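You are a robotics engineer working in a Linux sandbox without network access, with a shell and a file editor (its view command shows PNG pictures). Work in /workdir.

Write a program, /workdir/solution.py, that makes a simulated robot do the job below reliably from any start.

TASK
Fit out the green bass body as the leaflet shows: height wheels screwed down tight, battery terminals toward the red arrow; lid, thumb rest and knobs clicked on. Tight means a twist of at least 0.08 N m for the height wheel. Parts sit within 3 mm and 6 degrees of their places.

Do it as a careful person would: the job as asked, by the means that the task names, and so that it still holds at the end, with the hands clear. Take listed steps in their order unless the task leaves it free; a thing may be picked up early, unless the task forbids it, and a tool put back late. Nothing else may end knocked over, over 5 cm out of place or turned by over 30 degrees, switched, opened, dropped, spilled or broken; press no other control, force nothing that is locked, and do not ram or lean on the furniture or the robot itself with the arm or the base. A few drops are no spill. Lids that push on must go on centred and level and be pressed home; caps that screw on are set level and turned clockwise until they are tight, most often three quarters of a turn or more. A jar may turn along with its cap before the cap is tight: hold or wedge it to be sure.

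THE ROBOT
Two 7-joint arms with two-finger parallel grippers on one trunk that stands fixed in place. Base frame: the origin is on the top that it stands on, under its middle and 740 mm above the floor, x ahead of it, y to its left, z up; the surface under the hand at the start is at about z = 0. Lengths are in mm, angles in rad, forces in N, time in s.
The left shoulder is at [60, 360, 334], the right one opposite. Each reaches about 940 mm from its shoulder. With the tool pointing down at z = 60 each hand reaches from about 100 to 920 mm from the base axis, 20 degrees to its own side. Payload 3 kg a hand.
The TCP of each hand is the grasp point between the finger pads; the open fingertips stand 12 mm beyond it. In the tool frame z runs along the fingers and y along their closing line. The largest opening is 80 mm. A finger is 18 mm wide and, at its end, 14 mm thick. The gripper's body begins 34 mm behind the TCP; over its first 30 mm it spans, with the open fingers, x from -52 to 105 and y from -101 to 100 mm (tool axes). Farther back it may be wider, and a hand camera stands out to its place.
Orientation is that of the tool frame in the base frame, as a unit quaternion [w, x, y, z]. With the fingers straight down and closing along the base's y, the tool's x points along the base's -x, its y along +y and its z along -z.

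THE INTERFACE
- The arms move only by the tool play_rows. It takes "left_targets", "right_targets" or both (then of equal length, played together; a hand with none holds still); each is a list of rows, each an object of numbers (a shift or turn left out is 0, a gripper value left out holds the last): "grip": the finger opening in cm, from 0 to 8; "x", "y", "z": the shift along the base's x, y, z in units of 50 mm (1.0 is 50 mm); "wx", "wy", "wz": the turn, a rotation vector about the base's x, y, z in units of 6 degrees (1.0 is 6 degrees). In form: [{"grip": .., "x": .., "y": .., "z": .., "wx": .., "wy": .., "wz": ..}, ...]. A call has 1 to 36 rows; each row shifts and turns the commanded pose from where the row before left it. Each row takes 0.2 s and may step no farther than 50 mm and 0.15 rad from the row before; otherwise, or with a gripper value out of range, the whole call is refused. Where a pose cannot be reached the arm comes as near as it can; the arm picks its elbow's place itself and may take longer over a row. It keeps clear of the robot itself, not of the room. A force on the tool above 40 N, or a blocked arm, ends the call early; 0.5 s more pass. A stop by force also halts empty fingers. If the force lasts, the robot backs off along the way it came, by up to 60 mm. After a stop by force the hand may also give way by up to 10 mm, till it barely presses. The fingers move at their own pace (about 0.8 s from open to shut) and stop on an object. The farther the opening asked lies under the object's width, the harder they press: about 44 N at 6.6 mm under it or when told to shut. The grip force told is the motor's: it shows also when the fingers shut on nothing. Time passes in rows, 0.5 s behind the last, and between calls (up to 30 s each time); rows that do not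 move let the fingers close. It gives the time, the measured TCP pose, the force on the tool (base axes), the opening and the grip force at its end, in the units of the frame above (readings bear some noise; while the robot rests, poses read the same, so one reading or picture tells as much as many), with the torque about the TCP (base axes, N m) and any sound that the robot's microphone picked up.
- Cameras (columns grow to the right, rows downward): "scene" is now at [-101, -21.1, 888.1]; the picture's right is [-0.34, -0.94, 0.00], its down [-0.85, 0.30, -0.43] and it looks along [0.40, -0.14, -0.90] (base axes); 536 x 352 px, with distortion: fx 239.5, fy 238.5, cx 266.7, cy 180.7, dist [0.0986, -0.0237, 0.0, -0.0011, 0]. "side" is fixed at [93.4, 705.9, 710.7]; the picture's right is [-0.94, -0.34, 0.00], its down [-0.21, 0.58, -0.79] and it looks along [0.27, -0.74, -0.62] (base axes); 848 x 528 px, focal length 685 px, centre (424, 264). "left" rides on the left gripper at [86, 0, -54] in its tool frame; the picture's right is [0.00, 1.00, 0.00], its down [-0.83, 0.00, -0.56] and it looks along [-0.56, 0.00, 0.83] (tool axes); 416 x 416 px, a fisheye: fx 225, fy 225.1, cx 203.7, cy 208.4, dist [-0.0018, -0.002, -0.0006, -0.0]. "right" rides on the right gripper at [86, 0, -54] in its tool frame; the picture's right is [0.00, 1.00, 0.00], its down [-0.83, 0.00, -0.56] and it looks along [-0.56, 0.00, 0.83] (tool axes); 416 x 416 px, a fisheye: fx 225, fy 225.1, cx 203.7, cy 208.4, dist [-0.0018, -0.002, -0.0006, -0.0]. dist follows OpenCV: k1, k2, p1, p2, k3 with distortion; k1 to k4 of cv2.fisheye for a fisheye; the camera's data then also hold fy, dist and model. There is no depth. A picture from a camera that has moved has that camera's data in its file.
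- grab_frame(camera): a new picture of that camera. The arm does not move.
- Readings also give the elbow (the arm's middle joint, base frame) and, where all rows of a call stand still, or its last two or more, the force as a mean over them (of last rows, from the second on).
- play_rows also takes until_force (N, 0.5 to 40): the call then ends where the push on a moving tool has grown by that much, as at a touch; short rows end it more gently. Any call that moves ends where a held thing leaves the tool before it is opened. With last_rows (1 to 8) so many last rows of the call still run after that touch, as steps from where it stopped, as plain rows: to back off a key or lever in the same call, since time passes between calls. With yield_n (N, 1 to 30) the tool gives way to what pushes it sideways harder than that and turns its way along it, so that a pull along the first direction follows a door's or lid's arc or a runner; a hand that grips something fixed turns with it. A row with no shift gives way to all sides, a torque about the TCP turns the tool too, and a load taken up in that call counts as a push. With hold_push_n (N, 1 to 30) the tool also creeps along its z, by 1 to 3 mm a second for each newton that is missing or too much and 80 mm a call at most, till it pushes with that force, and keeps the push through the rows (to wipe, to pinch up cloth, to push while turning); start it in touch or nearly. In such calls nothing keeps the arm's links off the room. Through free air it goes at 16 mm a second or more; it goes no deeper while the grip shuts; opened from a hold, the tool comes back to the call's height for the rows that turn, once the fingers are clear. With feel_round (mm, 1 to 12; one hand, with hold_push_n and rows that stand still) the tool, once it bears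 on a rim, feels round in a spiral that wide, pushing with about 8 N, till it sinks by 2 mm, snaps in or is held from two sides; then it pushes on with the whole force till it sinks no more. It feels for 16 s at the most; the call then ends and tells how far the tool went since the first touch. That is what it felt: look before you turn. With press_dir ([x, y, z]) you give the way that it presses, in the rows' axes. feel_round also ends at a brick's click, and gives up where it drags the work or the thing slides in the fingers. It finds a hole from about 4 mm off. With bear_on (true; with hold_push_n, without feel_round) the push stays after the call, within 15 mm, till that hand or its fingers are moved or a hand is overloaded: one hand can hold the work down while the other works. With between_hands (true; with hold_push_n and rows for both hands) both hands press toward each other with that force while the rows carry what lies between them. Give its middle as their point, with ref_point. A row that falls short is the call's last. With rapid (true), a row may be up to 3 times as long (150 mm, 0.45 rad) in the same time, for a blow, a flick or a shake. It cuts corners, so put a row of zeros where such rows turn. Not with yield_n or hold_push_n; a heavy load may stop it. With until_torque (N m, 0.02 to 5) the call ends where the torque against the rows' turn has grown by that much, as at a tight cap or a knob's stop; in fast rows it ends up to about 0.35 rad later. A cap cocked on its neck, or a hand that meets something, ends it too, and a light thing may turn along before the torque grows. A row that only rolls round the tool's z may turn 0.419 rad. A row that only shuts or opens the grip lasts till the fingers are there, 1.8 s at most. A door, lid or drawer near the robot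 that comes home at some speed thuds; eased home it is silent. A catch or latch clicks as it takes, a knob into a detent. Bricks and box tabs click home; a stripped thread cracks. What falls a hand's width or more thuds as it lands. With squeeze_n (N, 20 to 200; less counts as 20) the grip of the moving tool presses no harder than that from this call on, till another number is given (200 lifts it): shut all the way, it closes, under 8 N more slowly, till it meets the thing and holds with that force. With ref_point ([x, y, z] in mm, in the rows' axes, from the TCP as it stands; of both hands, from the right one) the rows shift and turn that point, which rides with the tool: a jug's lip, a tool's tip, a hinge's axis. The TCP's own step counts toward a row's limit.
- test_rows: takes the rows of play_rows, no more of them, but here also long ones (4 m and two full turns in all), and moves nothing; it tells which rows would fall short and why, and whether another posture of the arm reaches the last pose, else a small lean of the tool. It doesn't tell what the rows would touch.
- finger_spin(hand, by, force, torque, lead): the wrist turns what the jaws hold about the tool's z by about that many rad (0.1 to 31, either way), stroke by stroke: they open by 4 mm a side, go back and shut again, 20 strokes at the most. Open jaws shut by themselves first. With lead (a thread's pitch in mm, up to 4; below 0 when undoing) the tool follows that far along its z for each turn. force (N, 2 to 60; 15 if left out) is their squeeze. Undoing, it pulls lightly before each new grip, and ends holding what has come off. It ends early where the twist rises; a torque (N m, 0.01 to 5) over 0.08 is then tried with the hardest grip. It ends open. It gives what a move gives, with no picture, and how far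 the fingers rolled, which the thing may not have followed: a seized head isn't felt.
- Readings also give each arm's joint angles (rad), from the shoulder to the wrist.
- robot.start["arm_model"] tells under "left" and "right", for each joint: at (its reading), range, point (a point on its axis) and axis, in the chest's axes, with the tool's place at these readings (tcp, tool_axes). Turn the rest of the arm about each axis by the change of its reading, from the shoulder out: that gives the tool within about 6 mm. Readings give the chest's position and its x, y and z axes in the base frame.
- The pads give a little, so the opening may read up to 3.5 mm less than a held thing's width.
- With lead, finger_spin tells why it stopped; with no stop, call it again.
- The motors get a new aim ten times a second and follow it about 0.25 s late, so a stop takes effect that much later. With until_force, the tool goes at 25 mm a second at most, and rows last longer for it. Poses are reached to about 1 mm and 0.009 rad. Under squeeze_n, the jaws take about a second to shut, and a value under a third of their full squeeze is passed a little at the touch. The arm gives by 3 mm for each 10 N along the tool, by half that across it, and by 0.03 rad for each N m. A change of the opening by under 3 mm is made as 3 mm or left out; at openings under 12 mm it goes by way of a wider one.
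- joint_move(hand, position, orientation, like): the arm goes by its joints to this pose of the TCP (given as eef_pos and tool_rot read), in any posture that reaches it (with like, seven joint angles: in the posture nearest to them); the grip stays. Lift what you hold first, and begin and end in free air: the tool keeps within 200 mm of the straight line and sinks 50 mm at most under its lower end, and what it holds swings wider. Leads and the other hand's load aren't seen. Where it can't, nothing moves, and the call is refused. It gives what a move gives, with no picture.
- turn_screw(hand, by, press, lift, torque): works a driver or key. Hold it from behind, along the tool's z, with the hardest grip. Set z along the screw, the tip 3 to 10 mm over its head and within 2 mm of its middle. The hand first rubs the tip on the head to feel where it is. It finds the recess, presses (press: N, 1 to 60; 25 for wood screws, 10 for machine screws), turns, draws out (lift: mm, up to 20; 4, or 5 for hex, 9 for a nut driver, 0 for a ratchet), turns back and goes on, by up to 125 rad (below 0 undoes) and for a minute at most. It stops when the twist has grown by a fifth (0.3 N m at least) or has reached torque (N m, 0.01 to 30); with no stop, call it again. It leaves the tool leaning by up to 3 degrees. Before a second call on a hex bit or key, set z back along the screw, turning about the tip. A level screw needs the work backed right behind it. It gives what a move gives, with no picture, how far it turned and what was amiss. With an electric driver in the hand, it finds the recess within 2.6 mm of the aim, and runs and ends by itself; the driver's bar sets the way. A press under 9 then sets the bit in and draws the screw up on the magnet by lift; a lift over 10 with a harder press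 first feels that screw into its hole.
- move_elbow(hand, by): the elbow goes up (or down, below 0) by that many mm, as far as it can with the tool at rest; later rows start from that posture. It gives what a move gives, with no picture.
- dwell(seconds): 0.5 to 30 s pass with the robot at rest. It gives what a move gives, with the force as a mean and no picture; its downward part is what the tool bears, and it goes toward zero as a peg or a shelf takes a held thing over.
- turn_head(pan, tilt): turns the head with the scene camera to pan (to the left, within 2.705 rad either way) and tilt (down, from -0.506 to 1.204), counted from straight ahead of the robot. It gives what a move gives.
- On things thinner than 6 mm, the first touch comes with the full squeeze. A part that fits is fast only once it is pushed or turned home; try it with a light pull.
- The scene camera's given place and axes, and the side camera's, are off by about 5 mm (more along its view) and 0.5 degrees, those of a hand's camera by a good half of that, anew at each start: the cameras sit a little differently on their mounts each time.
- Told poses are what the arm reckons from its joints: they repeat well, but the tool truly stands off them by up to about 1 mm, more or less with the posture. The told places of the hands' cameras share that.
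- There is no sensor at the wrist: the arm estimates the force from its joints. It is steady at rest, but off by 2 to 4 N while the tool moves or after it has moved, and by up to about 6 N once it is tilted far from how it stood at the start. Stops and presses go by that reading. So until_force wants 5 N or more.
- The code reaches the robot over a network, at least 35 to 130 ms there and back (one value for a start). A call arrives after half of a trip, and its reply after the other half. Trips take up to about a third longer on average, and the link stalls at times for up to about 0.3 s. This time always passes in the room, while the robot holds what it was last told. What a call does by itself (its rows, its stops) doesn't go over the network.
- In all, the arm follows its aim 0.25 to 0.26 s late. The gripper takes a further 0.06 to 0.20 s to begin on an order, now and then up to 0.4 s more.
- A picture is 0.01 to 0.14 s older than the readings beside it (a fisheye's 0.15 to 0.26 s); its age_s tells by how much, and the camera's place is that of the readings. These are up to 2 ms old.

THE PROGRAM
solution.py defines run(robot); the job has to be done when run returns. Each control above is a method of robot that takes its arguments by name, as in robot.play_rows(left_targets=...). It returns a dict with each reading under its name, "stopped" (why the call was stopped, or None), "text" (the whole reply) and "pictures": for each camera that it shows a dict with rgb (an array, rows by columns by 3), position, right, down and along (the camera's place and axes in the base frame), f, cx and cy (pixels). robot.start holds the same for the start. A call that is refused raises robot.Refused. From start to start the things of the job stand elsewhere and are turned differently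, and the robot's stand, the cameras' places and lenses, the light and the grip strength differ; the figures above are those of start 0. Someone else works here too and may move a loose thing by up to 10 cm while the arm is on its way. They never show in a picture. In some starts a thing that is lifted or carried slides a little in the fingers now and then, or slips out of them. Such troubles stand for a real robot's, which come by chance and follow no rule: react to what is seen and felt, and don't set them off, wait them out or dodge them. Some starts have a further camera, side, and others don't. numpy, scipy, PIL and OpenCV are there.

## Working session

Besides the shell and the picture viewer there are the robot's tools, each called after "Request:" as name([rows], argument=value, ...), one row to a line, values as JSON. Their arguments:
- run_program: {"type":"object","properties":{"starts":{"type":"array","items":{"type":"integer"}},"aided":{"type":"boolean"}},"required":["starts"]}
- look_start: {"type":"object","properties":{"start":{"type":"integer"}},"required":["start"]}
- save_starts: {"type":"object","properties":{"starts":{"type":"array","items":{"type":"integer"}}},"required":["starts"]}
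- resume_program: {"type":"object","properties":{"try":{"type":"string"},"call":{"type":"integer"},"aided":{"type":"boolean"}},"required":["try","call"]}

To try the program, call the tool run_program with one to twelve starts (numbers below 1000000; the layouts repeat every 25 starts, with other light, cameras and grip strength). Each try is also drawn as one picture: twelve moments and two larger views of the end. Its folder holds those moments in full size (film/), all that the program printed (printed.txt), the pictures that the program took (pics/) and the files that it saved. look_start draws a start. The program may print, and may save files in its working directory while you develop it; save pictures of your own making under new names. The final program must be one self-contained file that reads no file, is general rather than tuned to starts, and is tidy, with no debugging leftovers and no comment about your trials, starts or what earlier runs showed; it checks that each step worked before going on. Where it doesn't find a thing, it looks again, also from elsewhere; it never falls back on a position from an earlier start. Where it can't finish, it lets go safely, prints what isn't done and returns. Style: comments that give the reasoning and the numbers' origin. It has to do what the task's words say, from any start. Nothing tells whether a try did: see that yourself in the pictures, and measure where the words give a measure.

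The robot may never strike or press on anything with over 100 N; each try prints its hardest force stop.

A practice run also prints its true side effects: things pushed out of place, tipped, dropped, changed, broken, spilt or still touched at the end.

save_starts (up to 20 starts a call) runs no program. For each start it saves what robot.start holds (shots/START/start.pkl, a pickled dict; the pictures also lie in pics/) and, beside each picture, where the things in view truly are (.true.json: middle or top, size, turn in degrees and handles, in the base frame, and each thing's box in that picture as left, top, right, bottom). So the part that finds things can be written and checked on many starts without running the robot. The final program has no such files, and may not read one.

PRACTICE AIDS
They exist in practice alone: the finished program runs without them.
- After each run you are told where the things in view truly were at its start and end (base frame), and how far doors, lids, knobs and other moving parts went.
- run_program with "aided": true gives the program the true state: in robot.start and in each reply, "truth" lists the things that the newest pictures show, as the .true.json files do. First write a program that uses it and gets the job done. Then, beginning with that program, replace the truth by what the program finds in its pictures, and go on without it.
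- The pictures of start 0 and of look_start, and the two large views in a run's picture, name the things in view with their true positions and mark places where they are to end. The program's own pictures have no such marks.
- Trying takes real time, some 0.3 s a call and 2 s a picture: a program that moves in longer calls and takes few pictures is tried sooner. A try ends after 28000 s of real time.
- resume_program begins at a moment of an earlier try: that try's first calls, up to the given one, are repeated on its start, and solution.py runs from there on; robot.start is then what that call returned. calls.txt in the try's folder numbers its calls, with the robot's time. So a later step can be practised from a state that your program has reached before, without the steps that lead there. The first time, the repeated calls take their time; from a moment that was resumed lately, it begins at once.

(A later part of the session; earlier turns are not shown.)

View /tmp/g.png

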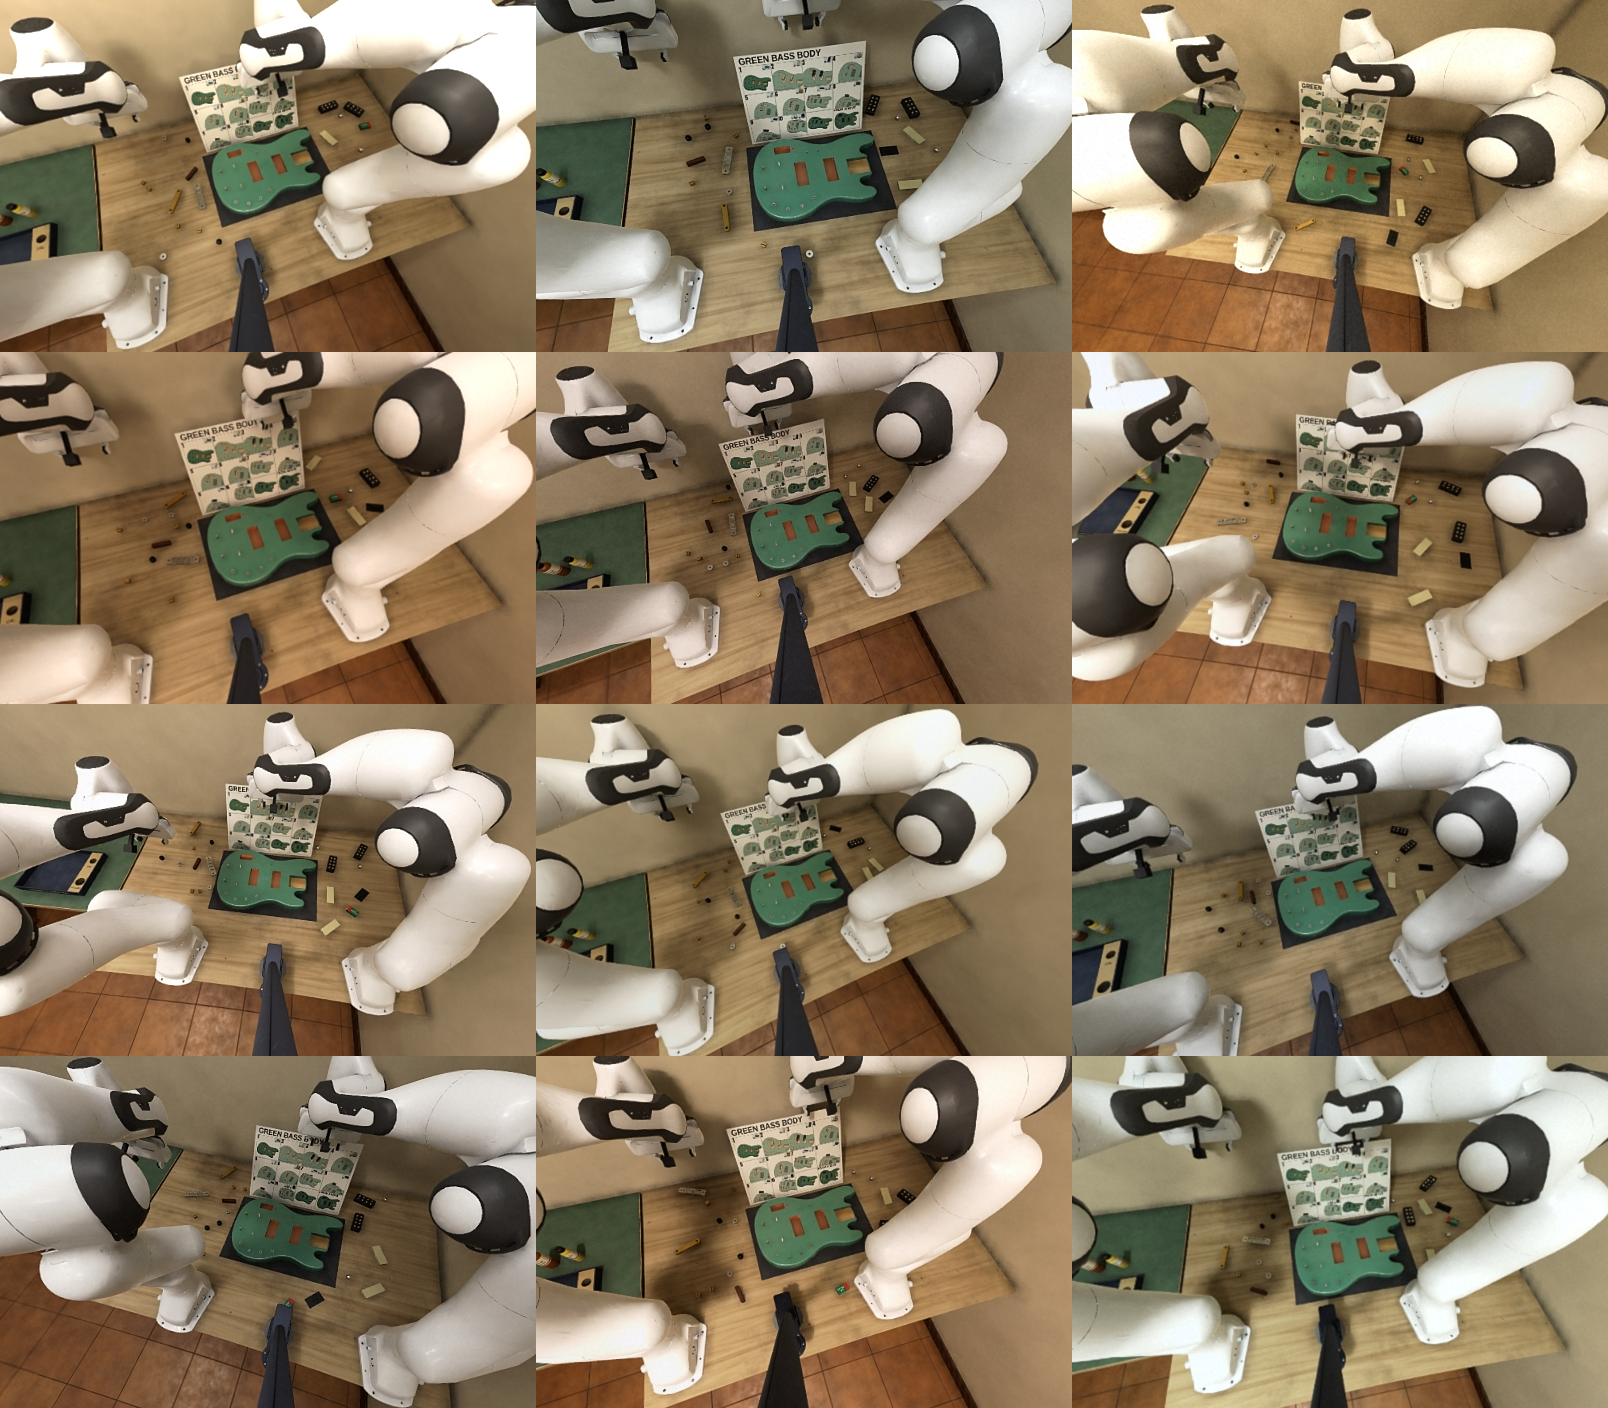

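```bash
mkdir -p /workdir/dev; cd /workdir; cat > dev/geo.py <<'E'
import numpy as np, cv2, json, pickle
class Cam:
    def __init__(s,d,rgb=None):
        s.p=np.array(d['position'],float)
        R=np.array([d['right'],d['down'],d['along']],float)
        u,_,vt=np.linalg.svd(R); s.R=u@vt
        s.fx=d['f']; s.fy=d.get('fy',d['f']); s.cx=d['cx']; s.cy=d['cy']
        s.dist=np.array(d.get('dist',[0]*5),float); s.model=d.get('model','pin')
        s.rgb=d.get('rgb',rgb)
    def project(s,P):
        P=np.asarray(P,float); c=(P-s.p)@s.R.T
        x,y,z=c[...,0],c[...,1],c[...,2]
        if s.model=='fisheye':
            r=np.hypot(x,y)+1e-12; t=np.arctan2(r,z); t2=t*t; k=s.dist
            td=t*(1+t2*(k[0]+t2*(k[1]+t2*(k[2]+t2*k[3]))))
            a,b=x*td/r,y*td/r
        else:
            a,b=x/z,y/z; r2=a*a+b*b; k1,k2,p1,p2,k3=s.dist
            g=1+r2*(k1+r2*(k2+r2*k3))
            a,b=a*g+2*p1*a*b+p2*(r2+2*a*a), b*g+p1*(r2+2*b*b)+2*p2*a*b
        return np.stack([a*s.fx+s.cx,b*s.fy+s.cy],-1)
    def ray(s,uv):
        uv=np.asarray(uv,float); a=(uv[...,0]-s.cx)/s.fx; b=(uv[...,1]-s.cy)/s.fy
        if s.model=='fisheye':
            td=np.hypot(a,b)+1e-12; t=td.copy(); k=s.dist
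            for _ in range(6):
                t2=t*t; t=td/(1+t2*(k[0]+t2*(k[1]+t2*(k[2]+t2*k[3]))))
            c=np.stack([a/td*np.sin(t),b/td*np.sin(t),np.cos(t)],-1)
        else:
            x,y=a.copy(),b.copy(); k1,k2,p1,p2,k3=s.dist
            for _ in range(20):
                r2=x*x+y*y; g=1+r2*(k1+r2*(k2+r2*k3))
                x,y=(a-2*p1*x*y-p2*(r2+2*x*x))/g,(b-p1*(r2+2*y*y)-2*p2*x*y)/g
            c=np.stack([x,y,np.ones_like(x)],-1); c/=np.linalg.norm(c,axis=-1,keepdims=True)
        return c@s.R
    def hit(s,uv,z):
        d=s.ray(uv); return s.p+d*((z-s.p[2])/d[...,2])[...,None]
    def plane(s,o,ex,ey,w,h,interp=cv2.INTER_CUBIC):
        j,i=np.meshgrid(np.arange(w),np.arange(h))
        P=np.asarray(o,float)+j[...,None]*np.asarray(ex,float)+i[...,None]*np.asarray(ey,float)
        uv=s.project(P).astype(np.float32)
        return cv2.remap(s.rgb,uv[...,0],uv[...,1],interp)
def load(path):
    d=json.load(open(path[:-4]+'.json')); return Cam(d,cv2.imread(path)[...,::-1].copy())
def tri(cams,uvs):
    A=np.zeros((3,3));b=np.zeros(3)
    for c,uv in zip(cams,uvs):
        d=c.ray(np.array(uv,float)); M=np.eye(3)-np.outer(d,d); A+=M; b+=M@c.p
    return np.linalg.solve(A,b)
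def save(p,im): cv2.imwrite(p,np.ascontiguousarray(im[...,::-1]) if im.ndim==3 else im)
E
cd dev; python3 -c "
from geo import *
a=load('../shots/1/pics/000_scene.png'); b=load('../shots/1/pics/000_side.png')
print(tri([a,b],[(197,53),(231,130)]))
print(tri([a,b],[(212,147),(312,243)]))
print(tri([a,b],[(327,131),(484,118)]))
print(tri([a,b],[(219,231),(420,390)]))
print(tri([a,b],[(360,212),(604,236)]))
print(tri([a,b],[(212,148),(311,258)]))
save('/tmp/a.png',cv2.resize(b.rgb[30:400,210:630],None,fx=3,fy=3,interpolation=cv2.INTER_CUBIC))
"
```

```text
[639.0105221   81.36558453 287.70232118]
[515.74628597  96.42547293 -25.90455049]
[ 511.31836108 -352.28196989  -24.64030986]
[158.32854901  99.50259904  34.82160462]
[ 165.02308161 -377.29621147  -27.21335962]
[487.89742608 104.59071283   2.26438216]
```

View /tmp/a.png

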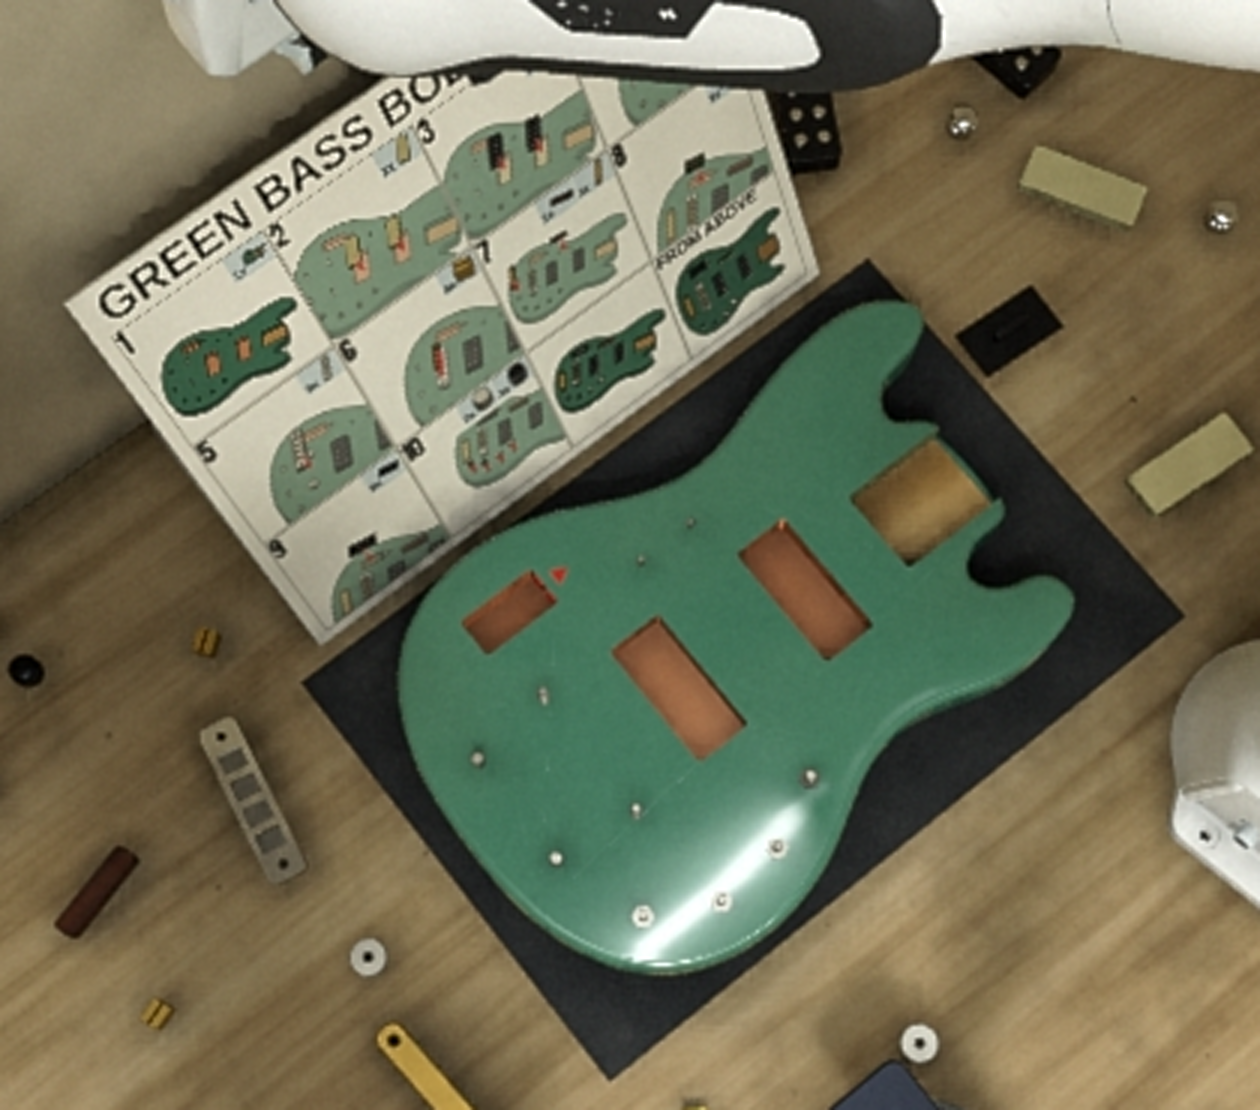

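```bash
cd /workdir; cat > dev/mot.py <<'E'
import numpy as np
from scipy.spatial.transform import Rotation as Rot
def qR(q): return Rot.from_quat([q[1],q[2],q[3],q[0]])
DOWN=Rot.from_matrix(np.diag([-1.,1,-1]))
def ori(yaw=0,pitch=0,roll=0):
    return Rot.from_euler('z',yaw,degrees=True)*Rot.from_euler('y',-pitch,degrees=True)*Rot.from_euler('x',roll,degrees=True)*DOWN
class M:
    def __init__(s,robot):
        s.r=robot; s.st=robot.start
    def pos(s,h): return np.array(s.st[h+'_eef_pos'],float)
    def rot(s,h): return qR(s.st[h+'_tool_rot'])
    def rows(s,h,p,R,step=40,grip=None,astep=0.14):
        d=np.array(p,float)-s.pos(h); w=(R*s.rot(h).inv()).as_rotvec() if R is not None else np.zeros(3)
        n=int(max(1,np.ceil(np.linalg.norm(d)/step),np.ceil(np.linalg.norm(w)/astep)))
        row=dict(zip(['x','y','z','wx','wy','wz'],[float(v) for v in list(d/n/50)+list(w/n/np.radians(6))]))
        if grip is not None: row['grip']=grip/10
        return [dict(row) for _ in range(n)]
    def play(s,h,rows,**k):
        for i in range(0,len(rows),36):
            s.st=s.r.play_rows(**{h+'_targets':rows[i:i+36]},**k)
            if s.st['stopped']: print('STOP',s.st['stopped']); break
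        return s.st
    def go(s,h,p,R=None,step=40,grip=None,**k):
        return s.play(h,s.rows(h,p,R,step,grip),**k)
    def camgo(s,h,c,R):
        return s.go(h,np.array(c)-R.apply([86,0,-54]),R)
    def pic(s,h):
        r=s.r.grab_frame(camera=h); return r
E
cat > solution.py <<'E'
import sys,os,time
sys.path.insert(0,'/workdir/dev')
import numpy as np
from mot import *
def run(robot):
    print(os.getcwd(), os.cpu_count())
    m=M(robot)
    print([k for k in robot.start.keys()])
    print(robot.start.get('truth'))
    m.go('left',[400,400,340],ori())
    print(m.st['text']); print(list(m.st.get('pictures',{}).keys()))
    m.go('right',[400,-130,361],ori())
    b=np.array([508,-128,0.]); up=np.array([135,0,288.]); up/=np.linalg.norm(up); n=np.array([-up[2],0,up[0]])
    R=ori(0,31)
    for v in (225,145,85):
        for y in ((160,53,-53,-160) if v!=145 else (-160,-53,53,160)):
            c=b+up*v+n*145+[0,y,0]
            m.camgo('right',c,R)
            t=time.time(); r=m.pic('right'); print(m.pos('right'),m.st['time_s'],time.time()-t)
    print(r['text'])
    m.go('right',[330,-128,220],ori(0,-10))
    m.pic('right')
    for x,y in [(380,0),(280,0),(380,-130),(280,-130),(330,-230)]:
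        m.go('right',[x,y,110],ori(0,0))
        m.pic('right')
    m.go('right',[330,-128,220],ori(0,0))
E
```

```text
(no output)
```

Request:
run_program(starts=[1], aided=true)

```text
start 1: the program ran to its end; ended at 38 s after 39 calls; force stops 0; side effects: none; picture: runs/003_start1/film.png
truly, at the start (base frame, mm): pickup pad middle [239.0, -439.0, 6.0], turned -4.0 degrees; soapbar pickup middle [598.0, -404.0, 10.0], turned -120.0 degrees; pickup pad middle [434.0, -517.0, 6.0], turned -62.0 degrees; soapbar pickup middle [557.0, -544.0, 10.0], turned 97.0 degrees; bridge bar middle [441.0, 179.0, 6.0], turned 79.0 degrees; saddle middle [644.0, 250.0, 8.0], turned -163.0 degrees; saddle middle [544.0, 142.0, 8.0], turned 128.0 degrees; saddle middle [113.0, 83.0, 8.0], turned -119.0 degrees; saddle middle [369.0, 303.0, 8.0], turned 109.0 degrees; tailpiece middle [226.0, 195.0, 7.0], turned -86.0 degrees; nine-volt battery middle [143.0, -466.0, 9.0], turned 141.0 degrees; height wheel middle [63.0, -55.0, 4.0], turned 109.0 degrees; height wheel middle [317.0, 180.0, 4.0], turned 73.0 degrees; battery lid middle [386.0, -410.0, 7.0], turned 86.0 degrees; wooden thumb rest middle [455.0, 289.0, 8.0], turned -75.0 degrees; black knurled knob middle [560.0, 315.0, 9.0], turned 101.0 degrees
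truly, at the end (base frame, mm): pickup pad middle [239.0, -439.0, 6.0], turned -4.0 degrees; soapbar pickup middle [598.0, -404.0, 10.0], turned -120.0 degrees; pickup pad middle [434.0, -517.0, 6.0], turned -62.0 degrees; soapbar pickup middle [557.0, -544.0, 10.0], turned 97.0 degrees; bridge bar middle [441.0, 179.0, 6.0], turned 79.0 degrees; saddle middle [644.0, 250.0, 8.0], turned -163.0 degrees; saddle middle [544.0, 142.0, 8.0], turned 128.0 degrees; saddle middle [113.0, 83.0, 8.0], turned -119.0 degrees; saddle middle [369.0, 303.0, 8.0], turned 109.0 degrees; tailpiece middle [226.0, 195.0, 7.0], turned -86.0 degrees; nine-volt battery middle [143.0, -466.0, 9.0], turned 141.0 degrees; height wheel middle [63.0, -55.0, 4.0], turned 109.0 degrees; height wheel middle [317.0, 180.0, 4.0], turned 73.0 degrees; battery lid middle [386.0, -410.0, 7.0], turned 86.0 degrees; wooden thumb rest middle [455.0, 289.0, 8.0], turned -75.0 degrees; black knurled knob middle [560.0, 315.0, 9.0], turned 101.0 degrees
ilt': 0, 'foot_top_z': [0.0, 15.0]}, {'name': 'saddle', 'centre': [369.0, 303.0, 8.0], 'size': [16.0, 13.0, 15.0], 'yaw': 109.0, 'tilt': 0, 'foot_top_z': [0.0, 15.0]}, {'name': 'tailpiece', 'centre': [226.0, 195.0, 7.0], 'size': [19.0, 98.0, 14.0], 'yaw': -86.0, 'tilt': 0, 'foot_top_z': [0.0, 14.0]}, {'name': 'nine-volt battery', 'centre': [143.0, -466.0, 9.0], 'size': [49.0, 26.0, 17.0], 'yaw': 141.0, 'tilt': 0, 'foot_top_z': [0.0, 17.0]}, {'name': 'height wheel', 'centre': [63.0, -55.0, 4.0], 'size': [22.0, 22.0, 8.0], 'yaw': 109.0, 'tilt': 0, 'foot_top_z': [0.0, 8.0]}, {'name': 'height wheel', 'centre': [317.0, 180.0, 4.0], 'size': [22.0, 22.0, 8.0], 'yaw': 73.0, 'tilt': 0, 'foot_top_z': [0.0, 8.0]}, {'name': 'battery lid', 'centre': [386.0, -410.0, 7.0],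 'size': [66.0, 38.0, 14.0], 'yaw': 86.0, 'tilt': 0, 'foot_top_z': [0.0, 14.0]}, {'name': 'wooden thumb rest', 'centre': [455.0, 289.0, 8.0], 'size': [64.0, 15.0, 15.0], 'yaw': -75.0, 'tilt': 0, 'foot_top_z': [0.0, 15.0]}, {'name': 'black knurled knob', 'centre': [560.0, 315.0, 9.0], 'size': [21.0, 21.0, 18.0], 'yaw': 101.0, 'tilt': 0, 'foot_top_z': [0.0, 18.0]}]
time_s: 2.5
left_eef_pos: [400.4, 400.3, 339.5]
left_tool_rot: [-0.001, 0.0, 1.0, 0.0]
left_wrist_force: [-1.5, 0.4, -0.5]
left_wrist_torque: [0.01, -0.28, -0.06]
left_gripper_width: 80.0
left_grasp_force: 0.1
left_joint angles: [-0.033, -0.66, -0.077, 2.665, -0.052, 1.136, -0.072]
left_elbow: [-69.0, 362.1, 633.9]
right_eef_pos: [633.4, -126.4, 361.1]
right_tool_rot: [0.0, 0.0, 1.0, 0.0]
right_wrist_force: [3.1, -1.5, -1.5]
right_wrist_torque: [0.21, 0.4, 0.1]
right_gripper_width: 80.0
right_grasp_force: 0.1
right_joint angles: [0.3, 0.199, 0.094, 1.737, -0.019, 1.206, 0.4]
right_elbow: [194.0, -309.9, 628.2]
left joints allow a turn about the tool's z of: [4.538, -3.142]
chest position: [0.0, -0.0, 333.9]
chest axes: [[1.0, 0.0, 0.0], [0.0, 1.0, 0.0], [0.0, 0.0, 1.0]]
head pan, tilt: [-0.166, 1.122]
[]
[574.2  31.9 264.3] 7.2 1.5746088027954102
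[573.5 -75.3 263.3] 8.6 0.7896113395690918
[ 574.  -180.7  263.4] 10.0 0.8049907684326172
[ 574.2 -287.1  263.3] 12.1 0.8210363388061523
[ 539.8 -287.6  190.3] 13.6 1.1067004203796387
[ 539.8 -183.   190.9] 15.7 0.9306290149688721
[539.7 -74.4 190.5] 17.0 0.9868426322937012
[538.9  32.  191.2] 18.4 0.8330345153808594
[514.4  31.6 136. ] 19.5 1.0716805458068848
[514.8 -72.7 137.6] 21.6 0.9790067672729492
[ 513.9 -181.1  135.8] 22.9 0.8493900299072266
[ 514.9 -288.2  136.9] 24.4 1.0549101829528809
taken
```

```bash
cd /workdir; ls runs/003_start1 runs/003_start1/pics | head -80; head -c 1200 runs/003_start1/printed.txt; head -20 runs/003_start1/calls.txt; cd dev; python3 -c "
from geo import *
import glob
fs=sorted(glob.glob('../runs/003_start1/pics/*right.png'))
print(fs)
ims=[load(f).rgb[::-1,::-1] for f in fs[-18:-6]]
o=[0,1,2,3,7,6,5,4,8,9,10,11]
save('/tmp/a.png',np.vstack([np.hstack([ims[k] for k in o[i*4:i*4+4]]) for i in range(3)]))
"
```

```text
runs/003_start1:
calls.txt
film
film.png
pics
printed.txt
solution.py

runs/003_start1/pics:
000_left.json
000_left.png
000_right.json
000_right.png
000_scene.json
000_scene.png
000_side.json
000_side.png
005_right.json
005_right.png
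007_right.json
007_right.png
009_right.json
009_right.png
011_right.json
011_right.png
014_right.json
014_right.png
016_right.json
016_right.png
018_right.json
018_right.png
020_right.json
020_right.png
023_right.json
023_right.png
025_right.json
025_right.png
027_right.json
027_right.png
029_right.json
029_right.png
032_right.json
032_right.png
035_right.json
035_right.png
037_right.json
037_right.png
039_right.json
039_right.png
042_right.json
042_right.png
044_right.json
044_right.png
/workdir/runs/003_start1 2
['stopped', 'text', 'time_s', 'left_eef_pos', 'left_tool_rot', 'left_wrist_force', 'left_wrist_torque', 'left_gripper_width', 'left_grasp_force', 'left_joint angles', 'left_elbow', 'right_eef_pos', 'right_tool_rot', 'right_wrist_force', 'right_wrist_torque', 'right_gripper_width', 'right_grasp_force', 'right_joint angles', 'right_elbow', 'chest position', 'chest axes', 'head pan, tilt', 'truth', 'pictures', 'arm_model']
[{'name': 'pickup pad', 'centre': [239.0, -439.0, 6.0], 'size': [32.0, 82.0, 11.0], 'yaw': -4.0, 'tilt': 0, 'foot_top_z': [0.0, 11.0]}, {'name': 'soapbar pickup', 'centre': [598.0, -404.0, 10.0], 'size': [38.0, 89.0, 20.0], 'yaw': -120.0, 'tilt': 0, 'foot_top_z': [0.0, 20.0]}, {'name': 'pickup pad', 'centre': [434.0, -517.0, 6.0], 'size': [32.0, 82.0, 11.0], 'yaw': -62.0, 'tilt': 0, 'foot_top_z': [0.0, 11.0]}, {'name': 'soapbar pickup', 'centre': [557.0, -544.0, 10.0], 'size': [38.0, 89.0, 20.0], 'yaw': 97.0, 'tilt': 0, 'foot_top_z': [0.0, 20.0]}, {'name': 'bridge bar', 'centre': [441.0, 179.0, 6.0], 'size': [26.0, 112.0, 11.0], 'yaw': 79.0, 'tilt': 0, 'foot_top_z': [0.0, 11.0]}, {'name': 'saddle', 'centre': [644.0, 250.0, 8.0], 'size': [11 2.5 s play_rows
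2 4.4 s play_rows
3 7.2 s play_rows
4 7.4 s grab_frame
5 8.6 s play_rows
6 8.7 s grab_frame
7 10.0 s play_rows
8 10.1 s grab_frame
9 12.1 s play_rows
10 12.2 s grab_frame
11 13.6 s play_rows
12 13.7 s grab_frame
13 15.7 s play_rows
14 15.8 s grab_frame
15 17.0 s play_rows
16 17.1 s grab_frame
17 18.4 s play_rows
18 18.5 s grab_frame
19 19.5 s play_rows
20 19.6 s grab_frame
['../runs/003_start1/pics/000_right.png', '../runs/003_start1/pics/005_right.png', '../runs/003_start1/pics/007_right.png', '../runs/003_start1/pics/009_right.png', '../runs/003_start1/pics/011_right.png', '../runs/003_start1/pics/014_right.png', '../runs/003_start1/pics/016_right.png', '../runs/003_start1/pics/018_right.png', '../runs/003_start1/pics/020_right.png', '../runs/003_start1/pics/023_right.png', '../runs/003_start1/pics/025_right.png', '../runs/003_start1/pics/027_right.png', '../runs/003_start1/pics/029_right.png', '../runs/003_start1/pics/032_right.png', '../runs/003_start1/pics/035_right.png', '../runs/003_start1/pics/037_right.png', '../runs/003_start1/pics/039_right.png', '../runs/003_start1/pics/042_right.png', '../runs/003_start1/pics/044_right.png']
```

View /tmp/a.png

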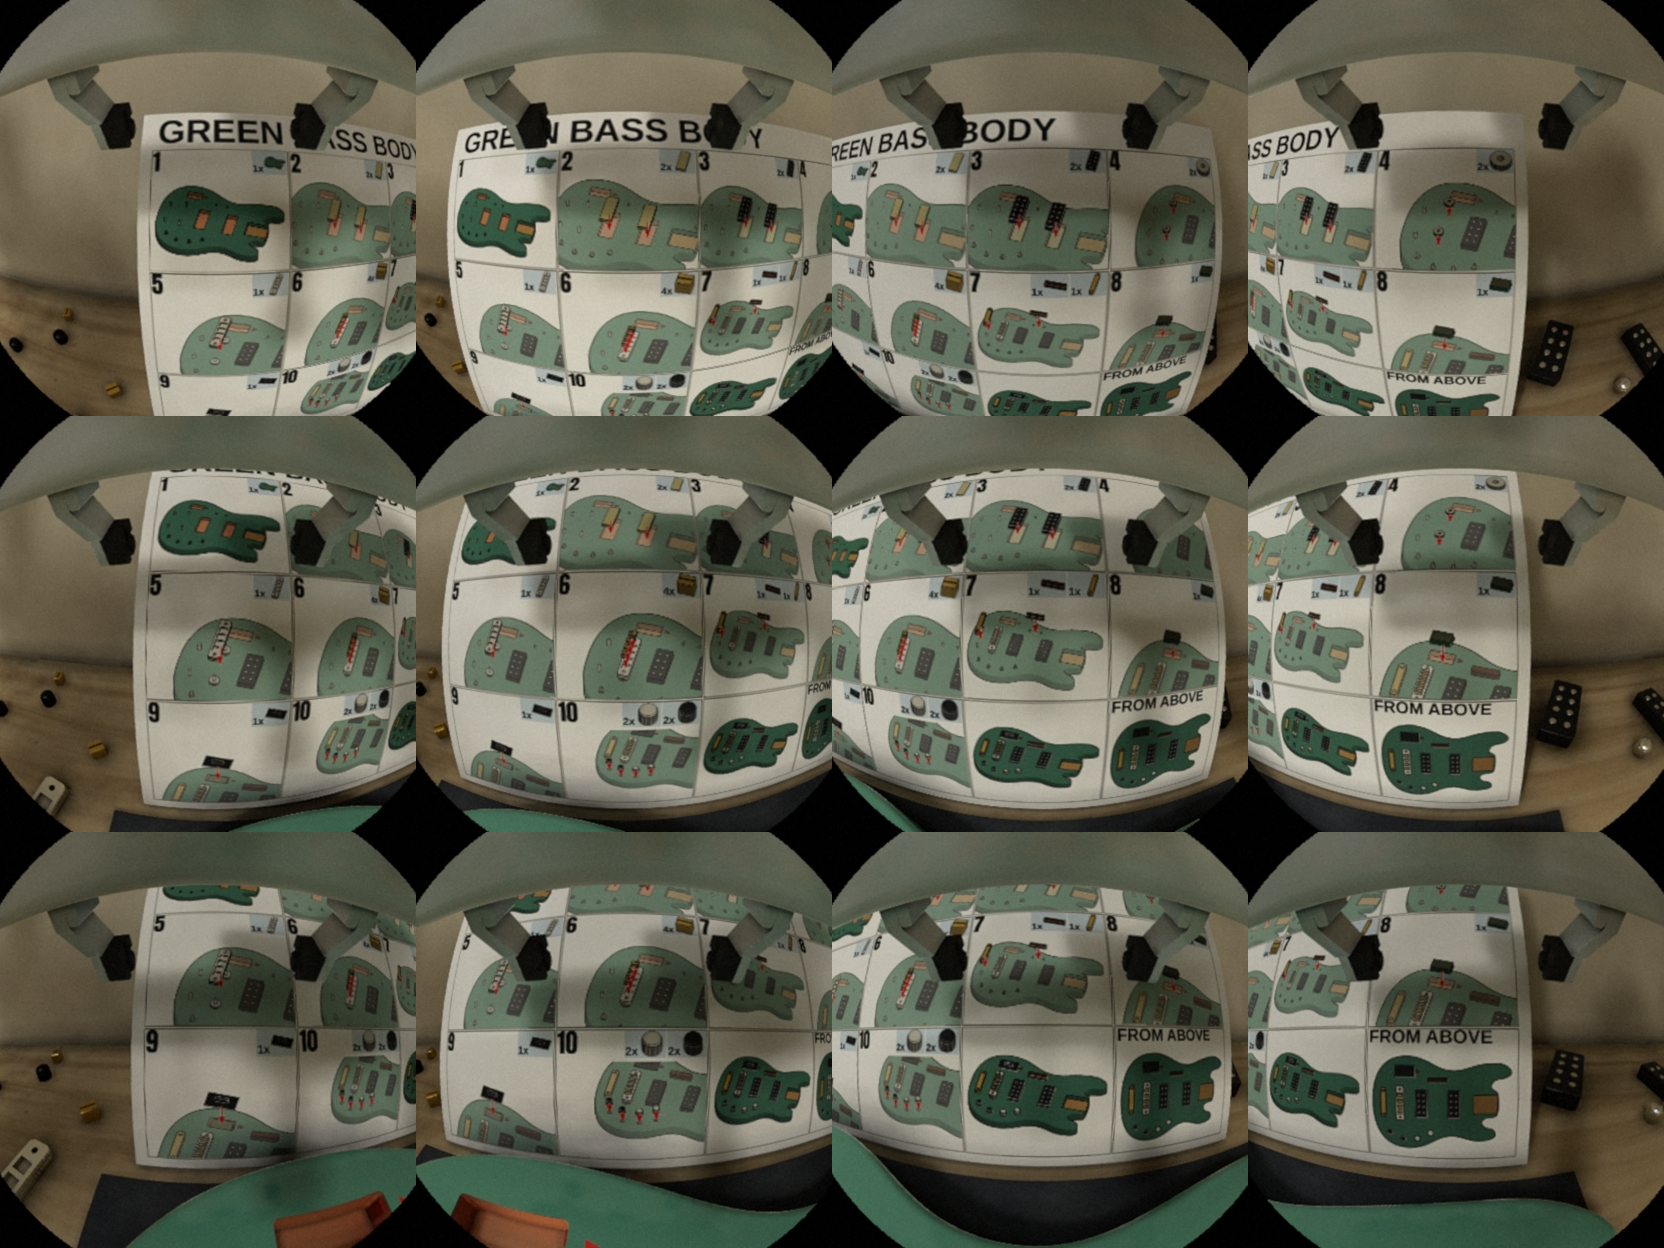

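```bash
cd /workdir/dev; python3 -c "
from geo import *
import glob
fs=sorted(glob.glob('../runs/003_start1/pics/*right.png'))
ims=[load(f).rgb[::-1,::-1] for f in fs[-18:-6]]
o=[0,1,2,3,7,6,5,4,8,9,10,11]
out=[]
for n,k in enumerate(o):
    y0=[145,155,190][n//4]; x0=[145,135,128,120][n%4]
    c=ims[k][y0:y0+135,x0:x0+160].astype(float)
    c=np.clip(c/np.percentile(c,97,axis=(0,1)),0,1)**0.75*255
    out.append(cv2.resize(c.astype(np.uint8),None,fx=5,fy=5,interpolation=cv2.INTER_LANCZOS4))
for i in range(3):
    q=out[i*4:i*4+4]
    save(f'/tmp/l{i}.png',np.vstack([np.hstack(q[:2]),np.hstack(q[2:])]))
ims=[load(f).rgb[::-1,::-1] for f in fs[-6:]]
save('/tmp/a.png',cv2.resize(np.vstack([np.hstack(ims[:3]),np.hstack(ims[3:])]),None,fx=1.5,fy=1.5,interpolation=cv2.INTER_CUBIC))
"
```

```text
(no output)
```

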